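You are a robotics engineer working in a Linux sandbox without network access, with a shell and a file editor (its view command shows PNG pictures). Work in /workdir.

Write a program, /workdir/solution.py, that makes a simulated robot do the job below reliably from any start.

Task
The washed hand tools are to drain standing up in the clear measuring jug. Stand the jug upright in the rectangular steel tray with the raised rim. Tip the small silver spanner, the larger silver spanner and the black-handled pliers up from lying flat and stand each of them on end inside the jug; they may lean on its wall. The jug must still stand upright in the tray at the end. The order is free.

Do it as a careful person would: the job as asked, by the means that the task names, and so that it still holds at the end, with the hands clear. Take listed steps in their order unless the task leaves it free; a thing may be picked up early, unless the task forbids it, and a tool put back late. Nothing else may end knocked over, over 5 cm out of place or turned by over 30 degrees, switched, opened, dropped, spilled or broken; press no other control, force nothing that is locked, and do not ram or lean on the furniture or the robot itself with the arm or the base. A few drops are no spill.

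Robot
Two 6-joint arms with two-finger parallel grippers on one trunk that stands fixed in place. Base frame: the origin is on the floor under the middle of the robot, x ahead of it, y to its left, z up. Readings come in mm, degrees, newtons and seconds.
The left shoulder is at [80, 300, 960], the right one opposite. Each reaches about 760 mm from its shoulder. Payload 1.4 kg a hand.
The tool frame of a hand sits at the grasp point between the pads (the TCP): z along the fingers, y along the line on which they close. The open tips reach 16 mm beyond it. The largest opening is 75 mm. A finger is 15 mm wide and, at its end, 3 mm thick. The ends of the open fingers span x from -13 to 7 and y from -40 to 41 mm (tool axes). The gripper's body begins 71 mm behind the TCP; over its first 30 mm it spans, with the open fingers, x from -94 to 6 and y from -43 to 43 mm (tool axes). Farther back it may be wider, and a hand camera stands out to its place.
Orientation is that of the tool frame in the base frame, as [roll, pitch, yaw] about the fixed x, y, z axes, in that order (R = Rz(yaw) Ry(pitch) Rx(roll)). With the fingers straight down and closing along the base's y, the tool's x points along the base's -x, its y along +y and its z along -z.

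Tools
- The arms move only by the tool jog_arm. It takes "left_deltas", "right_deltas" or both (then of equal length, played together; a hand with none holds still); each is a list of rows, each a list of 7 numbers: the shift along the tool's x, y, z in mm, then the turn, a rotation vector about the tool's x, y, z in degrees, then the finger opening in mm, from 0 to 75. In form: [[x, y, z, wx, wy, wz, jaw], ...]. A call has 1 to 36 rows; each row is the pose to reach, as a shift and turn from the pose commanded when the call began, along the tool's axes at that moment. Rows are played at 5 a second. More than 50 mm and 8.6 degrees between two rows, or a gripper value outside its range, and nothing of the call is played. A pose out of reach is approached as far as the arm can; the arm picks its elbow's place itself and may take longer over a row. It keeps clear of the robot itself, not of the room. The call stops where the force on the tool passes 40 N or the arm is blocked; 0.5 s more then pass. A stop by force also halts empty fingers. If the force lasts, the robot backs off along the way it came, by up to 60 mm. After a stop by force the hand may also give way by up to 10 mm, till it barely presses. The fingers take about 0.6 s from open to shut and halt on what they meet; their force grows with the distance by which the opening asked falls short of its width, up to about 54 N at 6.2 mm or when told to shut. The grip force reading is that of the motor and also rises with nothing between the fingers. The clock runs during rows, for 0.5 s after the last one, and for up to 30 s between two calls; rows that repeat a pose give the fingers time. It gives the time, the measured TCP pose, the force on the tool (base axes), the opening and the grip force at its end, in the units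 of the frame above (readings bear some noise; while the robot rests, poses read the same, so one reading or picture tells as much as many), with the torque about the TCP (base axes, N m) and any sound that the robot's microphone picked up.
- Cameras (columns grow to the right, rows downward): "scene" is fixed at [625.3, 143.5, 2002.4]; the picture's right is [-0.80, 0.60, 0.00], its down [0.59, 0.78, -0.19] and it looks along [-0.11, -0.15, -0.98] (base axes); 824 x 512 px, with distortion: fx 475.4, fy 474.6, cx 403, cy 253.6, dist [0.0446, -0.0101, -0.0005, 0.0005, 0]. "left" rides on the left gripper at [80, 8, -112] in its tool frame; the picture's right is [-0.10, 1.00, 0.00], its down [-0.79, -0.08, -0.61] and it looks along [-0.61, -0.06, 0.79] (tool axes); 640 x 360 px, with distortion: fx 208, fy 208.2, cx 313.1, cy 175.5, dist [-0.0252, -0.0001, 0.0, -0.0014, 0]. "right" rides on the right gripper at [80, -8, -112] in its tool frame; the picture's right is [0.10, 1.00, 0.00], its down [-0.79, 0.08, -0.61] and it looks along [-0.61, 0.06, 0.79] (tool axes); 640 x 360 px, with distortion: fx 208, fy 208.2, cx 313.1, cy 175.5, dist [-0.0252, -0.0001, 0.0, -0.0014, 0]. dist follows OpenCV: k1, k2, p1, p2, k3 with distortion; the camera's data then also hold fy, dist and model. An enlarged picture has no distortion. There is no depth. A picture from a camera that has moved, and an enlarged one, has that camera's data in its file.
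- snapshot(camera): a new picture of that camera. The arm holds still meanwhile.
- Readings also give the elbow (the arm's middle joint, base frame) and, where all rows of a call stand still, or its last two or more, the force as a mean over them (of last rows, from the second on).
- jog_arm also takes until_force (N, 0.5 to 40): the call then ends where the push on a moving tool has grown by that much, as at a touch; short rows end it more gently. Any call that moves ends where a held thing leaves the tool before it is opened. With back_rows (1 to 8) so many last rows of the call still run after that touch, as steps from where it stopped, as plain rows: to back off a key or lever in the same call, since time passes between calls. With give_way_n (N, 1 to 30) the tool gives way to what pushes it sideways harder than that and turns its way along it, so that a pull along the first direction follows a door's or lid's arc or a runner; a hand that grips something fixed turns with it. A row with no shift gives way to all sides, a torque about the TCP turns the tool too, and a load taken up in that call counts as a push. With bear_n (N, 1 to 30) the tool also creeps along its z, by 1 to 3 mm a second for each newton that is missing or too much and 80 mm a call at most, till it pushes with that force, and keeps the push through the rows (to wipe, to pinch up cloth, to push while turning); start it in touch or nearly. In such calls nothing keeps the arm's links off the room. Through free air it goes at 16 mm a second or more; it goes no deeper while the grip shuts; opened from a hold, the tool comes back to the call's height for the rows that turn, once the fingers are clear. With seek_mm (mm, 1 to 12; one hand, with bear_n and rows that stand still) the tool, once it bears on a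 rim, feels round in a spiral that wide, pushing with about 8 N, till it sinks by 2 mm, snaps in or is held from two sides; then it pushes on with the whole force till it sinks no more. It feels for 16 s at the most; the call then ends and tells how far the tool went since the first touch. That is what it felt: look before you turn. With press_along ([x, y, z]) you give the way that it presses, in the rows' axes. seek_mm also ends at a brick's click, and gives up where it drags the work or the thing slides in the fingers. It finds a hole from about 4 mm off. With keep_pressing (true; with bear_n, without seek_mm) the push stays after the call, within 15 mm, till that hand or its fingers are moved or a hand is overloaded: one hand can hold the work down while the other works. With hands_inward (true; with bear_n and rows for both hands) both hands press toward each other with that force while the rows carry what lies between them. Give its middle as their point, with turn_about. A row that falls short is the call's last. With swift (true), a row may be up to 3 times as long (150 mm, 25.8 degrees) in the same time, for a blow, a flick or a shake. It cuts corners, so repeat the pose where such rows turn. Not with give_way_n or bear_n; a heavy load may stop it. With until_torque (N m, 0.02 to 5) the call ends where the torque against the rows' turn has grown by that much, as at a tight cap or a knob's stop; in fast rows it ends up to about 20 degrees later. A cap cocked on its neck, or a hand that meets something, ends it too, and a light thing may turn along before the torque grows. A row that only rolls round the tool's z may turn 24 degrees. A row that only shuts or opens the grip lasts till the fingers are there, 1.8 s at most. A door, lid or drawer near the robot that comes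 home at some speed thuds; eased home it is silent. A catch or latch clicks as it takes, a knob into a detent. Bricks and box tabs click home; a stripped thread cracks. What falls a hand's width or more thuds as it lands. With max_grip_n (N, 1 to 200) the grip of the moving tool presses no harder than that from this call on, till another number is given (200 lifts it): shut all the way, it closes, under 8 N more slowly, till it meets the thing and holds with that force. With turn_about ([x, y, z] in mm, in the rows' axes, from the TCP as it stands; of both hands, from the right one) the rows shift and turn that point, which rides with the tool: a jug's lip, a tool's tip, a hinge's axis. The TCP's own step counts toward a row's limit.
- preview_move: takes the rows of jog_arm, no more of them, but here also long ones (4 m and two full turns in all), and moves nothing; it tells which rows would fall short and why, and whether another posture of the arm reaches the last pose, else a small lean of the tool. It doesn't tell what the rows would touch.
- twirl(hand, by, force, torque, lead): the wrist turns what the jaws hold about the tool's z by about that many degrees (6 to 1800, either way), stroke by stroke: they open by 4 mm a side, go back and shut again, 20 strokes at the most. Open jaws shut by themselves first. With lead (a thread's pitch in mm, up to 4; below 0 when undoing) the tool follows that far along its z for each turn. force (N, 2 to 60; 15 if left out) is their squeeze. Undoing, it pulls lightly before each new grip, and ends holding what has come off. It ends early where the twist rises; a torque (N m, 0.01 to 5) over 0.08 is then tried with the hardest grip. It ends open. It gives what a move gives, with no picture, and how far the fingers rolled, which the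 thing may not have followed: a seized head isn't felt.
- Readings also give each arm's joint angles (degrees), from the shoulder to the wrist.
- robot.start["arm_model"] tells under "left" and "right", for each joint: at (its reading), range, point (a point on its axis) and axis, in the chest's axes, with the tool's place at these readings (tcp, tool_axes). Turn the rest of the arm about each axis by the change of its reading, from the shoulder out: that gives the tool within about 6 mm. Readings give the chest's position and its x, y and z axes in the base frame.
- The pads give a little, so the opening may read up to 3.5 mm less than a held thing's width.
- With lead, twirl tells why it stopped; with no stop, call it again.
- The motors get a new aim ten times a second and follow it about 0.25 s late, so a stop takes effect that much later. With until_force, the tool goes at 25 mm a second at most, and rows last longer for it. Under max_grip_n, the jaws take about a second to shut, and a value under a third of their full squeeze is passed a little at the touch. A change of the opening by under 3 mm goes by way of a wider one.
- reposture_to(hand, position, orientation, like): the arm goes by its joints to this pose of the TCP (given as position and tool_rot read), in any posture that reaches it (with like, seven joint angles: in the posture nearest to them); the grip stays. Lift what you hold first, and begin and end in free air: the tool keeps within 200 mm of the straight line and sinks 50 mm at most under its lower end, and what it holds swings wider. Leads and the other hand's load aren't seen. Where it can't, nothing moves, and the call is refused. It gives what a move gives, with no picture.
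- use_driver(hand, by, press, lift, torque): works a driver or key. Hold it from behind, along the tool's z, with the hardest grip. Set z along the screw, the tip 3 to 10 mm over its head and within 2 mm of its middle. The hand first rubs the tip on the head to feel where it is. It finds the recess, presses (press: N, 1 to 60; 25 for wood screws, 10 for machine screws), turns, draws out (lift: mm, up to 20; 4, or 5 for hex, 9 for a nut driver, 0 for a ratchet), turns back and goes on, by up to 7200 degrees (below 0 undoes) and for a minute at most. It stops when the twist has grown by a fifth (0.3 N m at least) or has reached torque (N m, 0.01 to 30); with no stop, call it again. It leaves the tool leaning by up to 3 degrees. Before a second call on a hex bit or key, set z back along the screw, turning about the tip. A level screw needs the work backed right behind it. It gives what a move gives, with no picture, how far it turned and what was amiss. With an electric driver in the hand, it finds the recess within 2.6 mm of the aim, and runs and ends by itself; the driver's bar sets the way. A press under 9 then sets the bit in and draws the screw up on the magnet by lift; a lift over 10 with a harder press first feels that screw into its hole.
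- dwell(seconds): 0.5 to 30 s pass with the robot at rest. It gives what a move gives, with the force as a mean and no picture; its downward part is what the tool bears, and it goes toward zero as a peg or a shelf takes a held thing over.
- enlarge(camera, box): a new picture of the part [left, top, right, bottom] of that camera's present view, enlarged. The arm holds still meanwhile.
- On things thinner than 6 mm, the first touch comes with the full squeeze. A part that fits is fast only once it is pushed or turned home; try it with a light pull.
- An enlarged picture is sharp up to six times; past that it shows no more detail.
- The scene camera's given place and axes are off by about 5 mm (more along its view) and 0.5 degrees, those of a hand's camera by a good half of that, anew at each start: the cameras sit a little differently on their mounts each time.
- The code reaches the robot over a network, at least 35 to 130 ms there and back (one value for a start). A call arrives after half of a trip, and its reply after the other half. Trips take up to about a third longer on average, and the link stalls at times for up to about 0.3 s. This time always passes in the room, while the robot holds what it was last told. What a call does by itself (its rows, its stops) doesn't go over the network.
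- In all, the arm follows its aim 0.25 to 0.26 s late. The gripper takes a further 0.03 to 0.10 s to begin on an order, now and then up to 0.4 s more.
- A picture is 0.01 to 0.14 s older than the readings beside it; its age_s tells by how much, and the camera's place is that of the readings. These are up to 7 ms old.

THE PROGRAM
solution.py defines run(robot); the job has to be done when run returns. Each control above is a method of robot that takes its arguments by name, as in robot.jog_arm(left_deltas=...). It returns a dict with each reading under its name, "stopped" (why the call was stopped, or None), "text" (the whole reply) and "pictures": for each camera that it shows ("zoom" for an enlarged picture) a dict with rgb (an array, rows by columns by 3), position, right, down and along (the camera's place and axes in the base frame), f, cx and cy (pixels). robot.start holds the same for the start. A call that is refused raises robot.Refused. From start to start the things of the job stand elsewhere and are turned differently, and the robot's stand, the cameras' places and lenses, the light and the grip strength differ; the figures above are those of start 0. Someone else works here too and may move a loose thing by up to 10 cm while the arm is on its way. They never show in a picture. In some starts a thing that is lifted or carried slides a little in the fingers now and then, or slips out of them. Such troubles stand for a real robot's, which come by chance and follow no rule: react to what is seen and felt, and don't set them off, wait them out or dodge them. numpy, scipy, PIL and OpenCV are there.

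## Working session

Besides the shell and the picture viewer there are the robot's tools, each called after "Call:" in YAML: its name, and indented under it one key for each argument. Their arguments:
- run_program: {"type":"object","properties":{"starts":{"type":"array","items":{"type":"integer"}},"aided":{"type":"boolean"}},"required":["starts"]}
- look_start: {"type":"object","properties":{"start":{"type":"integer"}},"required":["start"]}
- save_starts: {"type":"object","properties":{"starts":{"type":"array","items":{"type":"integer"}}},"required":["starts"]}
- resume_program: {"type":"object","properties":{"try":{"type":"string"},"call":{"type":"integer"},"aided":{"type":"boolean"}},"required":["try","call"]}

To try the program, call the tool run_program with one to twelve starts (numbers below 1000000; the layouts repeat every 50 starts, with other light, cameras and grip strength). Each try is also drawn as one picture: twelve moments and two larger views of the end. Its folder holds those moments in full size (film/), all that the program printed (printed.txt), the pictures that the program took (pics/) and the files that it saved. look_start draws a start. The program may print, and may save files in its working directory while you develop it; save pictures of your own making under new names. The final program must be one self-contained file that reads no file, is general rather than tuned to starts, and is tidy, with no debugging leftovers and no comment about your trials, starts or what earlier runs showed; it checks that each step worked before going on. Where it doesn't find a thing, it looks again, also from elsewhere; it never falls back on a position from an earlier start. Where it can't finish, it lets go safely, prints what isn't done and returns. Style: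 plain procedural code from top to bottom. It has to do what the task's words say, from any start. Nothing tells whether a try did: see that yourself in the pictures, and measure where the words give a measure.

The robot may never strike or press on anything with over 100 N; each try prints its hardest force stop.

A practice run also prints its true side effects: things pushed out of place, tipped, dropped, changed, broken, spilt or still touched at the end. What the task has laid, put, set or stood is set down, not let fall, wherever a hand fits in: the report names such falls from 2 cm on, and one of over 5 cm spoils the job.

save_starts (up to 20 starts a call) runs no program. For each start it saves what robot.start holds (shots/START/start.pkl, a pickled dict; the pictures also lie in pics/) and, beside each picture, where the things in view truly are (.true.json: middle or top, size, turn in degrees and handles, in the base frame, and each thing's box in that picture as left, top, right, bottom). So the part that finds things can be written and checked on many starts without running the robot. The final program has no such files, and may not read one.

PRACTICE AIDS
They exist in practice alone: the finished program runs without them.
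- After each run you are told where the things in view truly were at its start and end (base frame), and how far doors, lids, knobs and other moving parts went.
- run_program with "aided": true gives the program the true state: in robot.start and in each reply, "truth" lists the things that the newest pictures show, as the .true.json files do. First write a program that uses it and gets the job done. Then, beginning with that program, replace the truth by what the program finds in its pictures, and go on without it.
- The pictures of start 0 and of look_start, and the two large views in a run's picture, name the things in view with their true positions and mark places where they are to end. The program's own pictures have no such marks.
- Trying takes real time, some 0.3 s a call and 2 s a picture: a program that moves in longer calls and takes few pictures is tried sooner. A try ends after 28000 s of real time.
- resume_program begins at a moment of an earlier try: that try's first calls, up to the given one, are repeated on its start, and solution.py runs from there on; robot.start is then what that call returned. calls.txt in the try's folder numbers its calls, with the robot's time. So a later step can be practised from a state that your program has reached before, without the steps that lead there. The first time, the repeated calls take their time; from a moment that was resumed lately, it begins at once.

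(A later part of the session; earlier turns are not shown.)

```bash
cd /workdir; cat src/p5*; cat src/p7*
```

```text
# ---------------------------------------------------------------- looking at the bench

LEAST_FIT = {"tray": 0.6, "jug": 0.44, "large spanner": 0.54, "small spanner": 0.56, "pliers": 0.5}
LEAST_FIT_IN_TRAY = 0.3
LEAST_CROSSWISE_FIT = {"large spanner": 0.42, "small spanner": 0.42, "pliers": 0.19}


def zoom(robot, world, point, width):
    """An enlarged scene picture round a point, about so many mm wide."""
    scene = world["scene"]
    size = np.array(scene["rgb"].shape[1::-1], float)
    half = size / 2 * min(1, width * scene["f"] / ((point - scene["position"]) @ scene["along"]) / size[0])
    middle = np.clip(project(scene, point), half, size - half)
    return robot.enlarge(camera="scene", box=[int(v) for v in (*(middle - half), *(middle + half))])["pictures"]["zoom"]


def zoom_on(robot, world, name, place):
    height = JUG_HEIGHT / 2 if name == "jug" else 0
    return zoom(robot, world, on_bench(place)[0] + height * UP, {"tray": 480, "jug": 400}.get(name, 330))


def hand_picture(robot, arm):
    """A new picture of the hand's camera, with the camera given in the tool frame."""
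    hand = arm["hand"]
    picture = robot.snapshot(camera=hand)["pictures"][hand]
    return hand_view(picture, hand, read_joints(arm), grip_width(arm))


def viewpoint(world, arm, target, roll):
    """A pose above the height of the jug from which the hand's camera looks at the target."""
    heading = azimuth(target - arm_base(arm["hand"]))
    for distance in (190, 230, 270, 320, 380):
        for pitch in range(165, 110, -5):
            R = rot_z(heading - 0.2 * roll) @ rot_y(pitch) @ rot_z(roll)
            pose = target - R @ [25, 0, distance], R
            if slack(arm, pose) > 4 and open_space(world, apply(pose, hand_points(75)), BENCH + JUG_HEIGHT, TOOLS) > 25:
                return pose
    return None


def views_of(robot, world, arm, targets):
    """Hand camera pictures of these (point, roll) pairs."""
    views = []
    for target, roll in targets:
        pose = viewpoint(world, arm, target, roll)
        if pose is not None and travel(robot, world, arm, pose, floor=BENCH + JUG_HEIGHT, opening=75):
            views.append(hand_picture(robot, arm))
    park(robot, world, arm)
    return views


def least_fit(world, name):
    """The fit at which a thing counts as found; tools standing in the jug hide some of its edges."""
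    return LEAST_FIT[name] - (0.035 * len(world["standing"]) if name == "jug" else 0)


def fits_in_tray(world, place):
    """Whether the jug, at this place, stands inside the tray's rim."""
    if "tray" not in world["things"]:
        return False
    middle = apply(inverse(on_bench(world["things"]["tray"]["place"])), on_bench(place)[0])
    return bool((np.abs(middle[:2]) < TRAY_HALF - JUG_BASE - 12).all())


def impossible(world, name, place, flipped):
    """Whether a thing here would be off the bench or in another thing, or the filled jug far from the tray."""
    if world["edge seen"] and place[0] < world["edge"] - 5:
        return True
    things, points = world["things"], apply(on_bench(place), shape_of(name, flipped)[0][::8])
    if name == "jug" and world["standing"] and "tray" in things:
        return np.linalg.norm(place[:2] - things["tray"]["place"][:2]) > 150
    if name not in TOOLS:
        return False
    if "jug" in things and np.linalg.norm(points[:, :2] - things["jug"]["place"][:2], axis=1).min() < JUG_BASE - 12:
        return True
    others = [other for other in TOOLS if other != name and other in things]
    return np.mean([clearance(world, point[None], others) < 3 for point in points]) > 0.5


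def has_ends(picture, name, place, flipped):
    """Whether a tool's crosswise edges show too; any long straight thing would match the others."""
    points, tangents, weights = shape_of(name, flipped)
    fits = (match(picture, (scale * points, tangents, weights * tangents[:, 1] ** 2), on_bench(place), 1)
            for scale in np.linspace(0.98, 1.02, 5))
    return name not in TOOLS or max(fits) > LEAST_CROSSWISE_FIT[name]


def best_find(world, name, pictures, closer_look, fields):
    """The thing where the pictures suggest it and a closer look bears it out, or None.

    The clear jug may be faint against the bright tray, but nothing else there resembles it.
    """
    faces = (False, True) if name in TOOLS else (False,)
    guesses = [(score, place, flipped) for flipped in faces
               for score, place in search(pictures, name, flipped, 10, fields)]
    guesses = sorted((g for g in guesses if not impossible(world, name, *g[1:])), key=lambda g: -g[0])
    best = None
    for score, place, flipped in guesses[:8]:
        least = LEAST_FIT_IN_TRAY if name == "jug" and fits_in_tray(world, place) else least_fit(world, name)
        if score > 0.5 * least and (best is None or score > best["fit"] - 0.2):
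            picture = closer_look(place)
            fit, place = refine(picture, name, place, flipped)
            if fit > (best["fit"] if best else least) and has_ends(picture, name, place, flipped):
                best = {"place": place, "flipped": flipped, "fit": fit, "doubts": 0}
    return best


def find_edge(world, tiles):
    """The bench's front edge: the last long line across the view in front of the middles of all the things."""
    front = min(thing["place"][0] for thing in world["things"].values())
    field = plan_field(tiles, BENCH).real
    middle = len(field) // 2
    lines = -np.median(field[middle - 200:middle + 200].reshape(8, 50, -1).mean(1), axis=0)
    xs = AREA[0, 0] + CELL * np.arange(len(lines))
    lines[xs > front] = 0
    peaks = (lines > max(0.15, 0.35 * lines.max())) & (lines >= np.roll(lines, 1)) & (lines >= np.roll(lines, -1))
    return float(xs[peaks].max()) if peaks.any() else front - 30


def missing(world):
    return [name for name in LEAST_FIT if name not in world["things"] and name not in world["standing"]]


def find_again(picture, name, thing):
    """How well and where a thing fits round its last place; one that fits there as before needs no wider search."""
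    finds = [refine(picture, name, thing["place"], thing["flipped"])]
    if finds[0][0] < thing["fit"] - 0.06 or np.abs(finds[0][1] - thing["place"]).max() > 2:
        finds += [refine(picture, name, thing["place"], thing["flipped"], reach, draws)
                  for reach, draws in (((5, 5, 4), 300), ((16, 16, 12), 2500))]
    return max(finds, key=lambda found: found[0])


def survey(robot, world):
    """Brings the places of the things up to date from the scene camera; drops those not seen."""
    things, tiles, fields = world["things"], [], {}
    for name, thing in list(things.items()):
        fit, place = find_again(zoom_on(robot, world, name, thing["place"]), name, thing)
        unmoved = np.abs(place - thing["place"]).max() < 2
        if fit > (0.75 if unmoved else 1) * max(least_fit(world, name), thing["fit"] - 0.1 if name in TOOLS else 0):
            thing.update(place=place, doubts=thing["doubts"] if unmoved else 0)
        else:
            del things[name]
    for name in missing(world):
        tiles = tiles or [zoom(robot, world, np.array([560, y, BENCH]), 820) for y in (-400, -130, 130, 400)]
        found = best_find(world, name, tiles, lambda place: zoom_on(robot, world, name, place), fields)
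        if found:
            things[name] = found
    if tiles and things and not world["edge seen"]:
        world["edge"], world["edge seen"] = find_edge(world, tiles), True


def jug_mask(picture, place):
    body = np.vstack([arc(0, 0, JUG_BASE, 0), arc(0, 0, JUG_RIM, JUG_HEIGHT)])
    return covered(picture, [apply(on_bench(place), body)])


def look_around(robot, world, arms):
    """Looks through the hands' cameras for the things that the scene camera does not show."""
    if not missing(world):
        return
    spots, pictures = [(110, 440), (240, 380), (110, 260), (240, 190), (90, 40), (230, 10)], []
    for hand, arm in arms.items():
        targets = [(np.array([world["edge"] + x, SIDE[hand] * y, BENCH]), 0) for x, y in spots]
        pictures += [moved_picture(view, true_pose(arm, view["q"])) for view in views_of(robot, world, arm, targets)]
    if world["standing"] and "jug" in world["things"]:
        for picture in pictures:
            picture["hidden"] |= jug_mask(picture, world["things"]["jug"]["place"])
    for name in missing(world):
        finds = [best_find(world, name, [picture], lambda place: picture, {}) for picture in pictures]
        if any(finds):
            world["things"][name] = max(filter(None, finds), key=lambda found: found["fit"])


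def calibrate_hand(robot, world, arm):
    """Calibrates a hand on the tray and the tools, with other views again where the fit is poor."""
    side = SIDE[arm["hand"]]
    for rolls in ((-80, 0, 80), (-50, 30, 100), (-100, -25, 55)):
        if "tray" not in world["things"]:
            break
        before = {name: thing["place"] for name, thing in world["things"].items() if name != "jug"}
        targets = [(on_bench(before["tray"])[0], roll) for roll in rolls]
        spanners = [on_bench(before[name])[0] for name in TOOLS[:2] if name in before]
        targets += [(point, roll) for point, roll in zip(spanners, (95, -95)) if point[1] * side > 0]
        views = views_of(robot, world, arm, targets)
        survey(robot, world)
        still = {name: thing for name, thing in world["things"].items()
                 if name in before and np.linalg.norm(thing["place"][:2] - before[name][:2]) < 8}
        if "tray" in still and len(views) >= 2 and calibrate(arm, views, still)[1] > 0.3:
            return True
    return False


def doubted_before(thing):
    """Notes a doubt about a thing's place; True where an earlier doubt has proved groundless."""
    thing["doubts"] += 1
    return thing["doubts"] > 1


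def still_there(robot, world, arm, name):
    """Whether the scene camera, looking past the arm, still shows the jug or the tray in its place."""
    thing, pose = world["things"][name], hand_pose(arm)
    wrist = apply(pose, -TCP) + arc(0, 0, 60, 0)
    elbow = np.array(arm["reply"][arm["hand"] + "_elbow"]) + arc(0, 0, 60, 0)
    bodies = [apply(pose, body) for body in (*gripper_bodies(arm["jaw"]), MOTORS, CAMERA)]
    picture = zoom_on(robot, world, name, thing["place"])
    picture.update({"hidden": covered(picture, bodies + [np.vstack([wrist, elbow, bodies[3]])]), "least seen": 0.3})
    fit = refine(picture, name, thing["place"], reach=(1, 1, 1))[0]
    return fit > 0.55 * least_fit(world, name) or doubted_before(thing)


def seen_from_hand(robot, arm, name, thing, pose):
    """How well the hand's camera finds a lying tool, and the pose at it as a steep enough view corrects it."""
    picture, shape = placed_picture(robot, arm), shape_of(name, thing["flipped"])

    def varied(x):
        return shifted(on_bench(thing["place"] + x[:3]), x[3] * UP)

    x, fit = best_fit(lambda x, spread: match(picture, shape, varied(x), spread), (6, 6, 1.5, 7), (4, 2, 1), 900)
    seen = chain(varied(x), chain(inverse(on_bench(thing["place"])), pose))
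    sight = unit(apply(seen, [0, 0, 16]) - picture["position"])
    return fit, shifted(seen, -x[3] * sight / sight[2]) if sight[2] < -0.8 else pose


def side_viewpoint(world, arm, heading, keep_off):
    """A pose from which the hand's camera looks over the jug, square to a heading and away from a point; or None."""
    jug = on_bench(world["things"]["jug"]["place"])[0]
    for aside in (0, 15, -15, 30, -30, 45, -45):
        for distance in (360, 410, 320):
            for pitch, roll in ((pitch, roll) for roll in (0, 15, -15, 30, -30) for pitch in (125, 135, 115, 145)):
                R = rot_z(heading - 90 * SIDE[arm["hand"]] + aside) @ rot_y(pitch) @ rot_z(roll)
                pose = jug - R @ [45, -200 * R[2, 1], distance], R
                points = apply(pose, hand_points(75))
                apart = min(np.linalg.norm((points - point)[:, :2], axis=1).min() for point in (keep_off, MAST))
                if apart > 180 and slack(arm, pose) > 4 and open_space(world, points, BENCH + 80, all_but()) > 40:
                    return pose
    return None


def placed_picture(robot, arm):
    """A new picture of the hand's camera, with the camera given in the base frame."""
    return moved_picture(hand_picture(robot, arm), hand_pose(arm))


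def novelty(empty, picture, usable):
    """How surely each pixel shows something that the same camera's empty view does not, from 0 to 1."""
    old, new = (cv2.GaussianBlur(np.log(p["rgb"].astype(np.float32) + 12), (0, 0), 0.7) for p in (empty, picture))
    for _ in range(3):
        slopes, change = np.stack(np.gradient((old + new).mean(2) / 2)[::-1], -1), (new - old).mean(2)
        still = usable & (np.abs(change) < 0.3)
        creep = np.linalg.lstsq(slopes[still], -change[still], rcond=None)[0]
        old = cv2.warpAffine(old, np.c_[np.eye(2), creep], old.shape[1::-1], flags=cv2.INTER_CUBIC,
                             borderMode=cv2.BORDER_REPLICATE)
    change = new - old - np.median((new - old)[usable], axis=0)
    size = np.maximum(np.abs(change.mean(2)), 1.5 * np.ptp(change, axis=2))
    texture = cv2.GaussianBlur(np.hypot(*np.gradient(old.mean(2))), (0, 0), 1.5)
    return size ** 2 / (size ** 2 + (0.08 + 2.5 * texture) ** 2)


def hanging_grip(empty, picture, arm, name, thing, grip):
    """How well two side views, without and with the held tool, show it; and the grip as the tool has turned."""
    hand, lying, pivot = hand_pose(arm), inverse(grip["pose"]), np.array([0, 0, 14.0])
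    hidden = picture["hidden"] | covered(picture, [apply(hand, body) for body in (*gripper_bodies(10), MOTORS, CAMERA)])
    nearby = covered(picture, [hand[0] + 170 * np.vstack([np.eye(3), -np.eye(3)])]) & ~hidden
    if not nearby.any():
        return 0.0, grip
    new = novelty(empty, picture, nearby) * ~hidden
    narrow = {spread: cv2.GaussianBlur(new, (0, 0), spread) - cv2.GaussianBlur(new, (0, 0), 8) for spread in (2, 0.8)}
    points = shape_of(name, thing["flipped"])[0][::2]
    points = points[np.linalg.norm(apply(lying, points) - pivot, axis=1) > 25]

    def turned(x):
        R = rot_y(-x[0]) @ turn((grip["roll"] + x[1]) * lying[1][:, 0])
        return chain((pivot - R @ pivot, R), lying)

    def score(x, spread):
        seen = apply(chain(hand, turned(x)), points) + x[2] * picture["right"] + x[3] * picture["down"]
        return map_coordinates(narrow[spread], project(picture, seen)[:, ::-1].T, order=1).mean()

    x, fit = best_fit(score, (16, 4, 6, 4), (2, 0.8), 3000, 0.004)
    return fit, {**grip, "pose": inverse(turned(x))}


def newly_lying(robot, world, name, before, after):
    """The tool where it lies flat in the second of two pictures but not in the first, or None."""
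    found = best_find(world, name, [after], lambda place: zoom_on(robot, world, name, place), {})
    if found and refine(before, name, found["place"], found["flipped"])[0] < 0.65 * found["fit"]:
        return found
    return None
< truncated lines 289-301 >
...a tool: x, y, the direction toward the end that is to go down, and a merit.
END_GRIPS = {"small spanner": [(-45, 0, 0, 0), (41, 0, 180, -0.5), (-61, 0, 0, -3), (60, 0, 180, -5)],
             "large spanner": [(-55, 0, 0, 0), (49, 0, 180, 0)],
             "pliers": [(-62, 38.2, -4, 0), (-62, -18, -4, 0)]}
OTHER_GRIPS = {"small spanner": [(x, 0, 0, -abs(x) / 25) for x in (-45, -22, 0, 22, 41)],
               "large spanner": [(x, 0, 0, -abs(x) / 25) for x in (-55, -28, 0, 25, 49)],
               "pliers": [(-40, 32.8, -20, 0), (-40, -17.7, 4, 0), (-70, 38.7, 0, -2), (-70, -17.1, -9, -2),
                          (40, 0, 0, -2)]}
GRIP_SECTION = {"small spanner": (11, 4), "large spanner": (15, 5), "pliers": (10, 13)}
BALANCE = {"small spanner": 2, "large spanner": 2, "pliers": -16}
SECTOR = {"small spanner": 60, "large spanner": -60, "pliers": 10}
MOST_LEAN = {"small spanner": 25, "large spanner": 35, "pliers": 35}
OPENING, HOVER = 38.0, 45.0
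# Ways to rake ever farther tools: the gap behind the tool, whether the fingers ride on it, and their leans.
RAKE_PASSES = [(11, False, (20, 28, 35, 42, 48)), (6, False, (20, 28, 35, 42, 48)),
               (3, True, (42, 48, 52, 56, 60)), (-1, True, (52, 56, 60)), (-5, True, (56, 60))]


def fingertips(opening, back=0):
    """The corners of the fingers' cross-sections so far behind their ends."""
    return np.array([[x, side * (opening / 2 + d), 16 - back]
                     for x in (-5 - 0.92 * back, 6.5) for side in (1, -1) for d in (0, 3 + 0.21 * back)])


def make_grip(name, flipped, site, tilt, roll):
    """The hand's pose in the tool's frame, the lower fingertip on the bench, and the tool's foot and top."""
    mirror = -1 if flipped else 1
    width, height = GRIP_SECTION[name]
    R = grasp_turn(mirror * site[2], tilt, roll)
    position = np.array([site[0], mirror * site[1], height / 2]) - R @ [0, 0, 14]
    slide = unit(UP - R[:, 1] * R[2, 1])
    position -= slide * apply((position, R), fingertips(width))[:, 2].min() / slide[2]
    top, foot = (np.array([x, mirror * y, height / 2]) for x, y in ENDS[name][::1 if abs(site[2]) < 90 else -1])
    tilt_cost = 0.2 * max(tilt - 8, 0.5 * (8 - tilt)) if name == "pliers" else 0.1 * abs(tilt - 22)
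    merit = site[3] - 0.2 * abs(roll) - tilt_cost
    return {"pose": (position, R), "foot": foot, "top": top, "tilt": tilt, "roll": roll, "merit": merit}


def grip_choices(name, flipped, to_stand):
    """All grips on a tool: near an end to stand it up, or anywhere to lay it down elsewhere."""
    rolls = (0, 10, -10, 20, -20) if name == "pliers" else (0,)
    if to_stand:
        sites, tilts, rolls = END_GRIPS[name], (0, 8, 16, 24) if name == "pliers" else (12, 18, 24, 30), rolls[:3]
    else:
        sites = [(x, y, toward + back, merit) for x, y, toward, merit in OTHER_GRIPS[name] for back in (0, 180)]
        tilts = (-45, -38, -30, -20, -10, 0, 10, 20)
    grips = [make_grip(name, flipped, site, tilt, roll) for site in sites for tilt in tilts for roll in rolls]
    return [grip for grip in grips if apply(grip["pose"], np.vstack([PALM, CAMERA]))[:, 2].min() > 14]


def room_at_bench(world, arm, name, pose, opening):
    """What the joints and the hand have to spare with the fingertips on the bench; not above 0 if they don't fit."""
    spare = min(8, *(slack(arm, shifted(pose, height * UP)) - 1 for height in (-18, 10)))
    if spare <= 0:
        return spare
    points = apply(pose, hand_points(opening))
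    inside_edge = apply(pose, fingertips(opening))[:, 0].min() - world["edge"] + world["overhang"]
    return min(spare, clearance(world, points, all_but(name)) - 3, clearance(world, points, ["jug"]) - 15,
               wrist_room(world, arm, pose) - 12, inside_edge / 2)


def ranked_grips(world, arm, name, place, choices):
    """The grips that the hand can take on a tool at this place, as (merit, grip), best first."""
    found = []
    for grip in choices:
        spare = room_at_bench(world, arm, name, chain(on_bench(place), grip["pose"]), OPENING)
        if spare > 0:
            failures = sum((np.linalg.norm(grip["pose"][0] - failed["pose"][0]) < 12)
                           + 0.7 * (grip["tilt"] == failed["tilt"]) for failed in world["failed grips"][name])
            found.append((spare + grip["merit"] - 3 * failures, grip))
    return sorted(found, key=lambda item: -item[0])


def standing_pose(world, grip, heading, lean, ahead, height):
    """The pose of a tool over the jug's floor, its foot so far ahead of the middle, leaning forward."""
    up = unit(grip["top"] - grip["foot"])
    side = unit(np.cross(up, grip["pose"][1][:, 2]))
    R = rot_z(heading) @ rot_y(lean) @ np.array([np.cross(side, up), side, up])
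    foot = on_bench(world["things"]["jug"]["place"])[0] + rot_z(heading) @ [ahead, 0, TRAY_FLOOR + JUG_FLOOR + height]
    return foot - R @ grip["foot"], R


def way_in(world, arm, name, grip, heading, lean, ahead, leeway):
    """The tool's poses from above the jug down to its floor, as upright as the arm allows; or None."""
    points, hand = tool_points(name, world["things"][name]), apply(grip["pose"], hand_points(20))
    poses = []
    for height in range(0, 196, 15):
        while True:
            pose = standing_pose(world, grip, heading, lean, ahead * (1 - height / 195), height)
            room = clearance(world, apply(pose, points), ["jug"])
            if slack(arm, chain(pose, grip["pose"])) > 1.5 - leeway / 3 and (room > min(height / 4, 18) or lean <= 0):
                break
            lean -= 3
            if lean < -40:
                return None
        if min(room, clearance(world, apply(pose, hand), ["jug"])) < min(3 + height / 6, 14) - leeway:
            return None
        poses.append(pose)
    return poses[::-1]


def plan_standing(world, arm, name, grip, snags=(), leeway=0):
    """The tool's poses on its way in and the pose in which it will lean on a free part of the wall; or None."""
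    points, hand = tool_points(name, world["things"][name]), apply(grip["pose"], hand_points(32))
    fingers = len(hand) - len(PALM) - len(MOTORS) - len(CAMERA)
    others = [other for other in TOOLS if other != name]
    outward = azimuth(on_bench(world["things"]["jug"]["place"])[0] - arm_base(arm["hand"]))
    options = []
    for aside in range(-75, 76, 15):
        for ahead in (18, 8, -4, -16) + ((-28, 28) if leeway else ()):
            poses = {lean: standing_pose(world, grip, outward + aside, lean, ahead, 0)
                     for lean in range(8 - 2 * leeway, 36, 2)}
            resting = next((lean for lean in poses if clearance(world, apply(poses[lean], points), ["jug"]) < 6), 34)
            for lean in range(min(poses), resting, 2):
                spare = min(8, reach_to_spare(arm, chain(poses[lean], grip["pose"])) - 2)
                if spare <= -leeway:
                    continue
                tool, held = apply(poses[lean], points), apply(poses[lean], hand)
                spare = min(spare, clearance(world, held[:fingers], ["jug"]) - 4,
                            clearance(world, held[fingers:], ["jug", "tray"]) - 10)
                if spare > -leeway:
                    apart = min(15, clearance(world, np.vstack([tool, held, apply(poses[resting], points)]), others))
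                    merit = spare + 0.6 * apart - 0.05 * abs(aside - SECTOR[name])
                    merit -= 0.2 * resting + 0.5 * (resting - lean)
                    for snag in snags:
                        merit += 0.3 * min(60, np.linalg.norm(tool - apply(snag, points), axis=1)[[0, -1]].sum())
                    options.append((merit, outward + aside, lean, ahead, poses[resting]))
    for _, heading, lean, ahead, at_rest in sorted(options, key=lambda option: -option[0])[:25]:
        way = way_in(world, arm, name, grip, heading, lean, ahead, leeway)
        if way:
            return way, at_rest
    return None


def resting_lean(world, arm, name, grip):
    """How far from upright the tool will stand in the jug when put there with this grip; 90 if it can't be."""
    plan = plan_standing(world, arm, name, grip)
    return np.degrees(np.arccos(plan[1][1][2] @ unit(grip["top"] - grip["foot"]))) if plan else 90


def best_end_grip(world, arm, name, place, choices):
    """The best of these grips for taking the tool from this place to the jug, as (merit, grip)."""
    best = -np.inf, None
    for merit, grip in ranked_grips(world, arm, name, place, choices):
        if merit > best[0]:
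            grip["lean"] = grip.get("lean") or resting_lean(world, arm, name, grip)
            merit -= 0.3 * max(grip["lean"] - 18, 0)
            if grip["lean"] < MOST_LEAN[name] and merit > best[0]:
                best = merit, grip
    return best


def plan_pick(world, arm, name, least):
    """A grip of some merit with which to take the tool straight to the jug, or None; one on the tray's rim has none."""
    thing = world["things"][name]
    if clearance(world, apply(on_bench(thing["place"]), tool_points(name, thing)), ["tray"]) < 0:
        return None
    merit, grip = best_end_grip(world, arm, name, thing["place"], grip_choices(name, thing["flipped"], True))
    return grip if merit > least else None


def lies_free(world, name, place, margin):
    points = apply(on_bench(place), tool_points(name, world["things"][name]))
    return (points[:, 0].min() > world["edge"] + 8 and clearance(world, points, all_but(name)) > margin
            and (np.abs(apply(inverse(on_bench(world["things"]["tray"]["place"])), points[0])[:2]) > TRAY_HALF).any())


def plan_laying(world, arm, name, ys, merit_of):
    """A grip, and the nearest free place of some merit, at one of these y, to lay the tool; or None."""
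    thing = world["things"][name]
    choices = grip_choices(name, thing["flipped"], False)
    grips = [grip for _, grip in ranked_grips(world, arm, name, thing["place"], choices)]
    xs = world["edge"] + np.arange(40, 200, 25)
    places = [np.array([x, y, yaw]) for x in xs for y in ys for yaw in range(0, 360, 15)]
    places.sort(key=lambda p: np.linalg.norm(p[:2] - thing["place"][:2]) + abs(wrap(p[2] - thing["place"][2])))
    for least, margin in ((4.5, 20), (1, 12), (-4, 8)):
        for place in places if grips else []:
            if lies_free(world, name, place, margin) and merit_of(place) > least:
                for grip in grips[:12]:
                    if room_at_bench(world, arm, name, chain(on_bench(place), grip["pose"]), OPENING) > 2:
                        return grip, place
    return None


def plan_relay(world, arm, name):
    """A grip, and a place to lay the tool so that the same hand can then take it to the jug; or None."""
    choices = grip_choices(name, world["things"][name]["flipped"], True)
    return plan_laying(world, arm, name, SIDE[arm["hand"]] * np.arange(130, 480, 55),
                       lambda place: best_end_grip(world, arm, name, place, choices)[0])


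def plan_passing(world, arm, other, name):
    """A grip, and a place to lay the tool for the other hand, where that one is nearer to the jug; or None."""
    things = world["things"]
    if things["jug"]["place"][1] * SIDE[other["hand"]] < 0:
        return None
    choices = [grip for grip in grip_choices(name, things[name]["flipped"], False) if not grip["roll"]]

    def merit_of(place):
        return max((merit + 5 for merit, _ in ranked_grips(world, other, name, place, choices)), default=-np.inf)

    return plan_laying(world, arm, name, np.arange(-160, 161, 40), merit_of)


def rake_hands(name, outward, leans):
    """The ways to rake, as (opening, place along the tool, turn of the hand): on two fingertips, then on one."""
    for opening, along in ((75, 0), (55, 0), (55, 14), (55, -14)):
        for lean in (20, 28, 35, 41, 46):
            yield opening, along, grasp_turn(0, -lean, 0)
    for along in (-16, -45, 14, 38) if name == "pliers" else (0, 15, -15, 30, -30, 50, -50, 68, -68):
        for lean in leans:
            for swing, tilt in ((90, 0), (-90, 0), (120, -15), (-120, -15))[:4 if lean < 50 else 2]:
                yield 0, along, rot_z(outward) @ rot_y(-lean) @ grasp_turn(swing, tilt, 0)


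def rake_start(world, name, frame, opening, R, gap, riding):
    """The hand's pose with its tips so far behind the tool, or its nearer handle, on the frame's x axis.

    Riding fingers rest on the tool's far edge, their tips off the bench, and draw it by friction.
    """
    thing, height = world["things"][name], GRIP_SECTION[name][1]
    points = apply(inverse(frame), apply(on_bench(thing["place"]), tool_points(name, thing)))
    across = points[np.abs(points[:, 1]) < opening / 2 + 12, 0]
    behind = across.min() + 5 * riding if opening or np.ptp(across) < (45 if riding else 60) else across.max() - 18
    ends = np.vstack([fingertips(opening, back) for back in range(0, 24, 2)]) @ R.T
    lowest = ends[ends[:, 2].argmin()]
    front = ends[ends[:, 2] < lowest[2] + (2 if riding else height), 0].max()
    return chain(frame, (np.array([behind - gap - front, -ends[:8, 1].mean(), riding * (height - 3) - lowest[2]]), R))


def dragged(place, frame, distance, lever):
    """Where a tool comes to lie when drawn along the frame's x axis; drawn off its middle, it trails round."""
    swing = np.degrees(np.arctan(np.sinh(distance * lever / (50 ** 2 + lever ** 2))))
    middle = rot_z(swing) @ (on_bench(place)[0] - frame[0]) + apply(frame, [distance, 0, 0])
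    return np.r_[middle[:2], place[2] + swing]


def plan_rake(world, arm, name, longest):
    """A stroke that draws a far tool nearer: first pose, shift, opening and the tool's new place; or None."""
    thing = world["things"][name]
    place, choices = thing["place"], grip_choices(name, thing["flipped"], True)
    inward = azimuth(arm_base(arm["hand"]) - on_bench(place)[0])
    side = np.sign(wrap(inward - place[2]))
    for gap, riding, leans in RAKE_PASSES:
        for opening, along, R in rake_hands(name, inward + 180 - place[2] - 90 * side, leans):
            frame = chain(on_bench(place), (np.array([along, 0, 0]), rot_z(90 * side)))
            start, strokes = rake_start(world, name, frame, opening, R, gap, riding), []
            for distance in range(10, longest + 1, 10) if room_at_bench(world, arm, name, start, opening) > 1 else []:
                end = dragged(place, frame, distance, 0 if opening else side * (along - BALANCE[name]))
                shift = (distance + gap) * frame[1][:, 0]
                if (abs(end[2] - place[2]) > 45 or not lies_free(world, name, end, 3 if distance < 30 else 8)
                        or room_at_bench(world, arm, name, shifted(start, shift), opening) <= 0):
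                    break
                merit = max(best_end_grip(world, arm, name, end, choices)[0] - 0.01 * distance, 0.02 * distance - 20)
                strokes.append((merit, (start, shift, opening, end)))
            if len(strokes) > 2:
                return max(strokes[2:], key=lambda stroke: stroke[0])[1]
    return None
```

```bash
cd /workdir; cat src/p8.py src/p9.py; sed -n 285,297p src/p5.py; sed -n 1,6p src/p7.py
```

```text
# ---------------------------------------------------------------- handling the tools

def hover_over(robot, world, arm, name, pose, opening):
    """Hovers over a pose at a tool and looks; gives the pose as the hand's camera corrects it, or None."""
    thing = world["things"][name]
    if not travel(robot, world, arm, shifted(pose, HOVER * UP), opening=opening):
        return None
    fit, seen = seen_from_hand(robot, arm, name, thing, pose)
    if fit > 0.42:
        return seen
    return pose if doubted_before(thing) else None


def touch_bench(robot, arm, pose):
    """Brings the fingertips down onto the bench at this pose and presses lightly."""
    if not move(robot, arm, shifted(pose, 16 * UP), 8):
        return False
    move_by(robot, arm, -lag(arm) * [1, 1, 0])
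    return lower_to_touch(robot, arm, pose[0][2] - 22, 11, pose[0][2] + 7)


def pick_up(robot, world, arm, name, grip):
    """Takes a tool off the bench, and notes the bench's height as felt; gives what went wrong, or None."""
    planned = chain(on_bench(world["things"][name]["place"]), grip["pose"])
    pose = hover_over(robot, world, arm, name, planned, OPENING)
    if pose is None:
        return f"the {name} did not show under the hand"
    if touch_bench(robot, arm, pose):
        for opening in (26, 18) if grip["roll"] else ():
            move(robot, arm, shifted(aimed_pose(arm), -abs(grip["roll"]) / 10 * UP), opening=opening)
        set_jaws(robot, arm, 0)
    if not holding(arm):
        world["failed grips"][name].append(grip)
        move(robot, arm, shifted(pose, HOVER * UP), 10, OPENING)
        return f"the fingers missed the {name}"
    arm["shift"] = arm["shift"] + (planned[0][2] - hand_pose(arm)[0][2]) * UP
    move_by(robot, arm, 55 * UP, 8)
    return None if holding(arm) else f"the {name} slipped out of the fingers"


def load_of(world, name, grip):
    return name, apply(inverse(grip["pose"]), tool_points(name, world["things"][name]))


def lay_down(robot, world, arm, name, grip, place, held=None):
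    """Lays the tool, taken with the grip and now held so, on the bench; gives what went wrong, or None."""
    pose, load = chain(on_bench(place), grip["pose"]), load_of(world, name, held or grip)
    droop = max(BENCH - apply(pose, load[1])[:, 2].min(), 0)
    arrived = travel(robot, world, arm, shifted(pose, (40 + droop) * UP), load=load)
    if arrived and holding(arm):
        touch_bench(robot, arm, pose)
    if not holding(arm):
        return f"the {name} slipped out of the fingers"
    if not arrived:
        return f"the {name} did not get to the new place"
    world["things"][name]["place"] = place
    move_by(robot, arm, 6 * UP)
    set_jaws(robot, arm, 30)
    move(robot, arm, shifted(pose, HOVER * UP), 10)
    return None


def relay(robot, world, arm, name, grip, place):
    """Lays a tool in another place; gives what went wrong, or None."""
    return pick_up(robot, world, arm, name, grip) or lay_down(robot, world, arm, name, grip, place)


def rake(robot, world, arm, name, start, shift, opening, end):
    """Draws a tool toward the robot; gives what went wrong, or None."""
    thing = world["things"][name]
    start = hover_over(robot, world, arm, name, start, opening)
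    if start is None:
        return f"the {name} did not show under the hand"
    if touch_bench(robot, arm, start) and move_by(robot, arm, (lag(arm)[2] - 8) * UP) and move_by(robot, arm, shift, 8):
        move_by(robot, arm, -lag(arm) * [1, 1, 0], 8)
    move_by(robot, arm, HOVER * UP + lag(arm) - 8 * unit(shift), 10)
    park(robot, world, arm)
    picture = zoom_on(robot, world, name, thing["place"])
    if refine(picture, name, thing["place"], thing["flipped"])[0] > 0.8 * thing["fit"]:
        return f"the {name} did not follow the fingers"
    thing["place"] = end
    return None


def lower_into_jug(robot, arm, path):
    """Lowers the held tool along a path till it touches; gives how far above the path's end it stopped."""
    if all(follow(robot, arm, [pose], 8) and lag(arm)[2] < 13 for pose in path[1:-1]):
        move(robot, arm, shifted(path[-1], 10 * UP - lag(arm) * [1, 1, 0]), 6)
        lower_to_touch(robot, arm, path[-1][0][2] - 30, 7)
    return hand_pose(arm)[0][2] - path[-1][0][2]


def start_watching(robot, world, arm, name, grip):
    """Places the free hand to watch the jug from the side; gives that arm and its picture, or None."""
    watcher = next(other for other in world["arms"].values() if other is not arm)
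    plan = plan_standing(world, arm, name, grip)
    if plan is None:
        return None
    heading = azimuth(chain(plan[0][0], grip["pose"])[1][:, 2])
    pose = side_viewpoint(world, watcher, heading, chain(on_bench(world["things"][name]["place"]), grip["pose"])[0])
    if pose is None or not travel(robot, world, watcher, pose, BENCH + 80, opening=75):
        return None
    robot.dwell(seconds=0.5)
    return watcher, placed_picture(robot, watcher)


def foot_in_hand(grip):
    return apply(inverse(grip["pose"]), grip["foot"])


def stand_in_jug(robot, world, arm, name, grip, watch):
    """Stands the held tool on the jug's floor and lets go, or else lays it back; gives what went wrong, or None."""
    thing, held, snags, trouble = world["things"][name], grip, [], f"the {name} found no room in the jug"
    for _ in range(7):
        plan = plan_standing(world, arm, name, held, snags) or plan_standing(world, arm, name, held, snags, 4)
        if not plan:
            break
        poses, at_rest = plan
        path = [chain(pose, held["pose"]) for pose in poses]
        thing["pose"] = chain(inverse(on_bench(world["things"]["jug"]["place"])), at_rest)
        if not travel(robot, world, arm, path[0], load=load_of(world, name, held)) or not holding(arm):
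            break
        if not still_there(robot, world, arm, "jug"):
            trouble = "the jug is no longer where it was seen"
            break
        if watch:
            fit, seen = hanging_grip(watch[1], placed_picture(robot, watch[0]), arm, name, thing, grip)
            slid = np.linalg.norm(foot_in_hand(seen) - foot_in_hand(held)) if fit > 0.18 else 0
            if slid > 21 or (slid > 13 and plan_standing(world, arm, name, seen, snags)):
                held = seen
                continue
        short = lower_into_jug(robot, arm, path)
        if not holding(arm):
            break
        if short < 16 + 7 * len(snags):
            set_jaws(robot, arm, grip_width(arm) + 14)
            move_by(robot, arm, (lag(arm)[2] + 5) * UP)
            move_by(robot, arm, -28 * aimed_pose(arm)[1][:, 2], 6)
            move_by(robot, arm, 80 * UP, 12)
            return None
        snags.append(poses[-1])
        follow(robot, arm, [pose for pose in path[::-1] if pose[0][2] > hand_pose(arm)[0][2]] or path[:1], 10)
    if not holding(arm):
        return f"the {name} slipped out of the fingers"
    return lay_down(robot, world, arm, name, grip, thing["place"], held) or trouble


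def put_in_jug(robot, world, arm, name, grip):
    """Takes a tool from the bench to the jug and sees that it is there; gives what went wrong, or None."""
    thing, jug = world["things"][name], world["things"]["jug"]["place"]
    before = zoom(robot, world, on_bench(jug)[0], 760)
    watch = start_watching(robot, world, arm, name, grip)
    trouble = pick_up(robot, world, arm, name, grip)
    if trouble:
        return trouble
    trouble = stand_in_jug(robot, world, arm, name, grip, watch)
    clear_hands(robot, world)
    after = zoom(robot, world, on_bench(jug)[0], 760)
    if trouble:
        world["failed grips"][name].append(grip)
        survey(robot, world)
    elif fallen := newly_lying(robot, world, name, before, after):
        world["things"][name] = fallen
        return f"the {name} fell beside the jug"
    if not trouble or name not in world["things"]:
        if change_in_jug(before, after, jug) < 100:
            return trouble or f"the {name} did not show in the jug"
        world["things"].pop(name, None)
        world["standing"][name] = thing
    return trouble


# ---------------------------------------------------------------- the job

MOST_STEPS, MOST_SETBACKS = 44, 10


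def nearer_first(arms, thing):
    return sorted(arms.values(), key=lambda arm: -SIDE[arm["hand"]] * thing["place"][1])


def jug_step(robot, world, arms):
    """Takes the jug to the tray; gives whether an arm could try, and what went wrong."""
    if "jug" in world["things"] and "tray" in world["things"]:
        for arm in nearer_first(arms, world["things"]["jug"]):
            plan = plan_jug(world, arm)
            if plan:
                return True, move_jug(robot, world, arm, *plan)
    return False, "the jug or the tray is not seen or is out of reach"


def plan_tools(world, arms):
    """The next thing to do with a tool, as (action, arm, name, what else the action needs), or None.

    Where a tool lies too crowded for anything else, a finger may brush the other tools or pass the bench's edge.
    """
    lying = [name for name in TOOLS if name in world["things"]]
    for crowded in (False, True):
        for name in [name for name in lying if world["setbacks"][name] < MOST_SETBACKS]:
            heeded = {key: thing for key, thing in world["things"].items() if key == name or key not in TOOLS}
            view = {**world, "things": heeded, "overhang": 25} if crowded else world
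            near, far = nearer_first(arms, world["things"][name])
            for arm in (near, far):
                if grip := plan_pick(view, arm, name, -np.inf if crowded else -4.5):
                    return put_in_jug, arm, name, [grip]
            for arm in (near, far):
                if laying := plan_relay(view, arm, name):
                    return relay, arm, name, laying
            if laying := plan_passing(view, near, far, name):
                return relay, near, name, laying
            for arm in (near, far):
                if stroke := plan_rake(view, arm, name, 50 if crowded else 190):
                    return rake, arm, name, stroke
    return None


def tool_step(robot, world, arms):
    """Stands a tool in the jug or moves it to a better place for that; gives what jug_step gives."""
    plan = plan_tools(world, arms)
    if plan is None:
        return False, "the remaining tools are not seen or are out of reach"
    action, arm, name, details = plan
    trouble = action(robot, world, arm, name, *details)
    world["setbacks"][name] += bool(trouble)
    return True, trouble


def not_done(world):
    open_points = [] if jug_in_tray(world) else ["standing the jug in the tray"]
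    return open_points + [f"standing the {name} in the jug" for name in TOOLS if name not in world["standing"]]


def do_job(robot, world, arms):
    first_parking(robot, arms)
    survey(robot, world)
    look_around(robot, world, arms)
    for arm in arms.values():
        if not calibrate_hand(robot, world, arm):
            print(f"The {arm['hand']} hand's place is known only roughly.")
    idle = 0
    for _ in range(MOST_STEPS):
        if not not_done(world) or idle > 1:
            return
        tried, trouble = (tool_step if jug_in_tray(world) else jug_step)(robot, world, arms)
        idle = 0 if tried else idle + 1
        if trouble:
            print(f"Looking again: {trouble}.")
        clear_hands(robot, world)
        survey(robot, world)
        if not tried or not jug_in_tray(world):
            look_around(robot, world, arms)


def run(robot):
    world = {"scene": robot.start["pictures"]["scene"], "things": {}, "standing": {}, "edge": 370.0, "edge seen": False,
             "overhang": 2, "failed grips": {name: [] for name in TOOLS}, "setbacks": dict.fromkeys(TOOLS, 0)}
    arms = world["arms"] = {hand: new_arm(hand) for hand in ("right", "left")}
    try:
        do_job(robot, world, arms)
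    except robot.Refused as refusal:
        print(f"A move was refused: {refusal}")
        for arm in arms.values():
            let_go(robot, arm)
    for point in not_done(world):
        print(f"Not done: {point}.")
    if not not_done(world):
        print("The jug stands in the tray with all three tools in it.")
    found = best_find(world, name, [after], lambda place: zoom_on(robot, world, name, place), {})
    if found and refine(before, name, found["place"], found["flipped"])[0] < 0.65 * found["fit"]:
        return found
    return None


def change_in_jug(before, after, place):
    """The area of the jug, in square mm, that looks different in two pictures of the same view."""
    changed = np.abs(cv2.GaussianBlur(log_grey(after) - log_grey(before), (0, 0), 2)) > 0.15
    pixel = np.linalg.norm(on_bench(place)[0] - before["position"]) / before["f"]
    return (changed & jug_mask(before, place)).sum() * pixel ** 2


# ---------------------------------------------------------------- planning for the tools

ENDS = {"small spanner": [(-70.5, 0), (71, 0)], "large spanner": [(-87, 0), (87, 0)], "pliers": [(-90, 12), (87, 0)]}
# Places to grip a tool: x, y, the direction toward the end that is to go down, and a merit.
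END_GRIPS = {"small spanner": [(-45, 0, 0, 0), (41, 0, 180, -0.5), (-61, 0, 0, -3), (60, 0, 180, -5)],
             "large spanner": [(-55, 0, 0, 0), (49, 0, 180, 0)],
```

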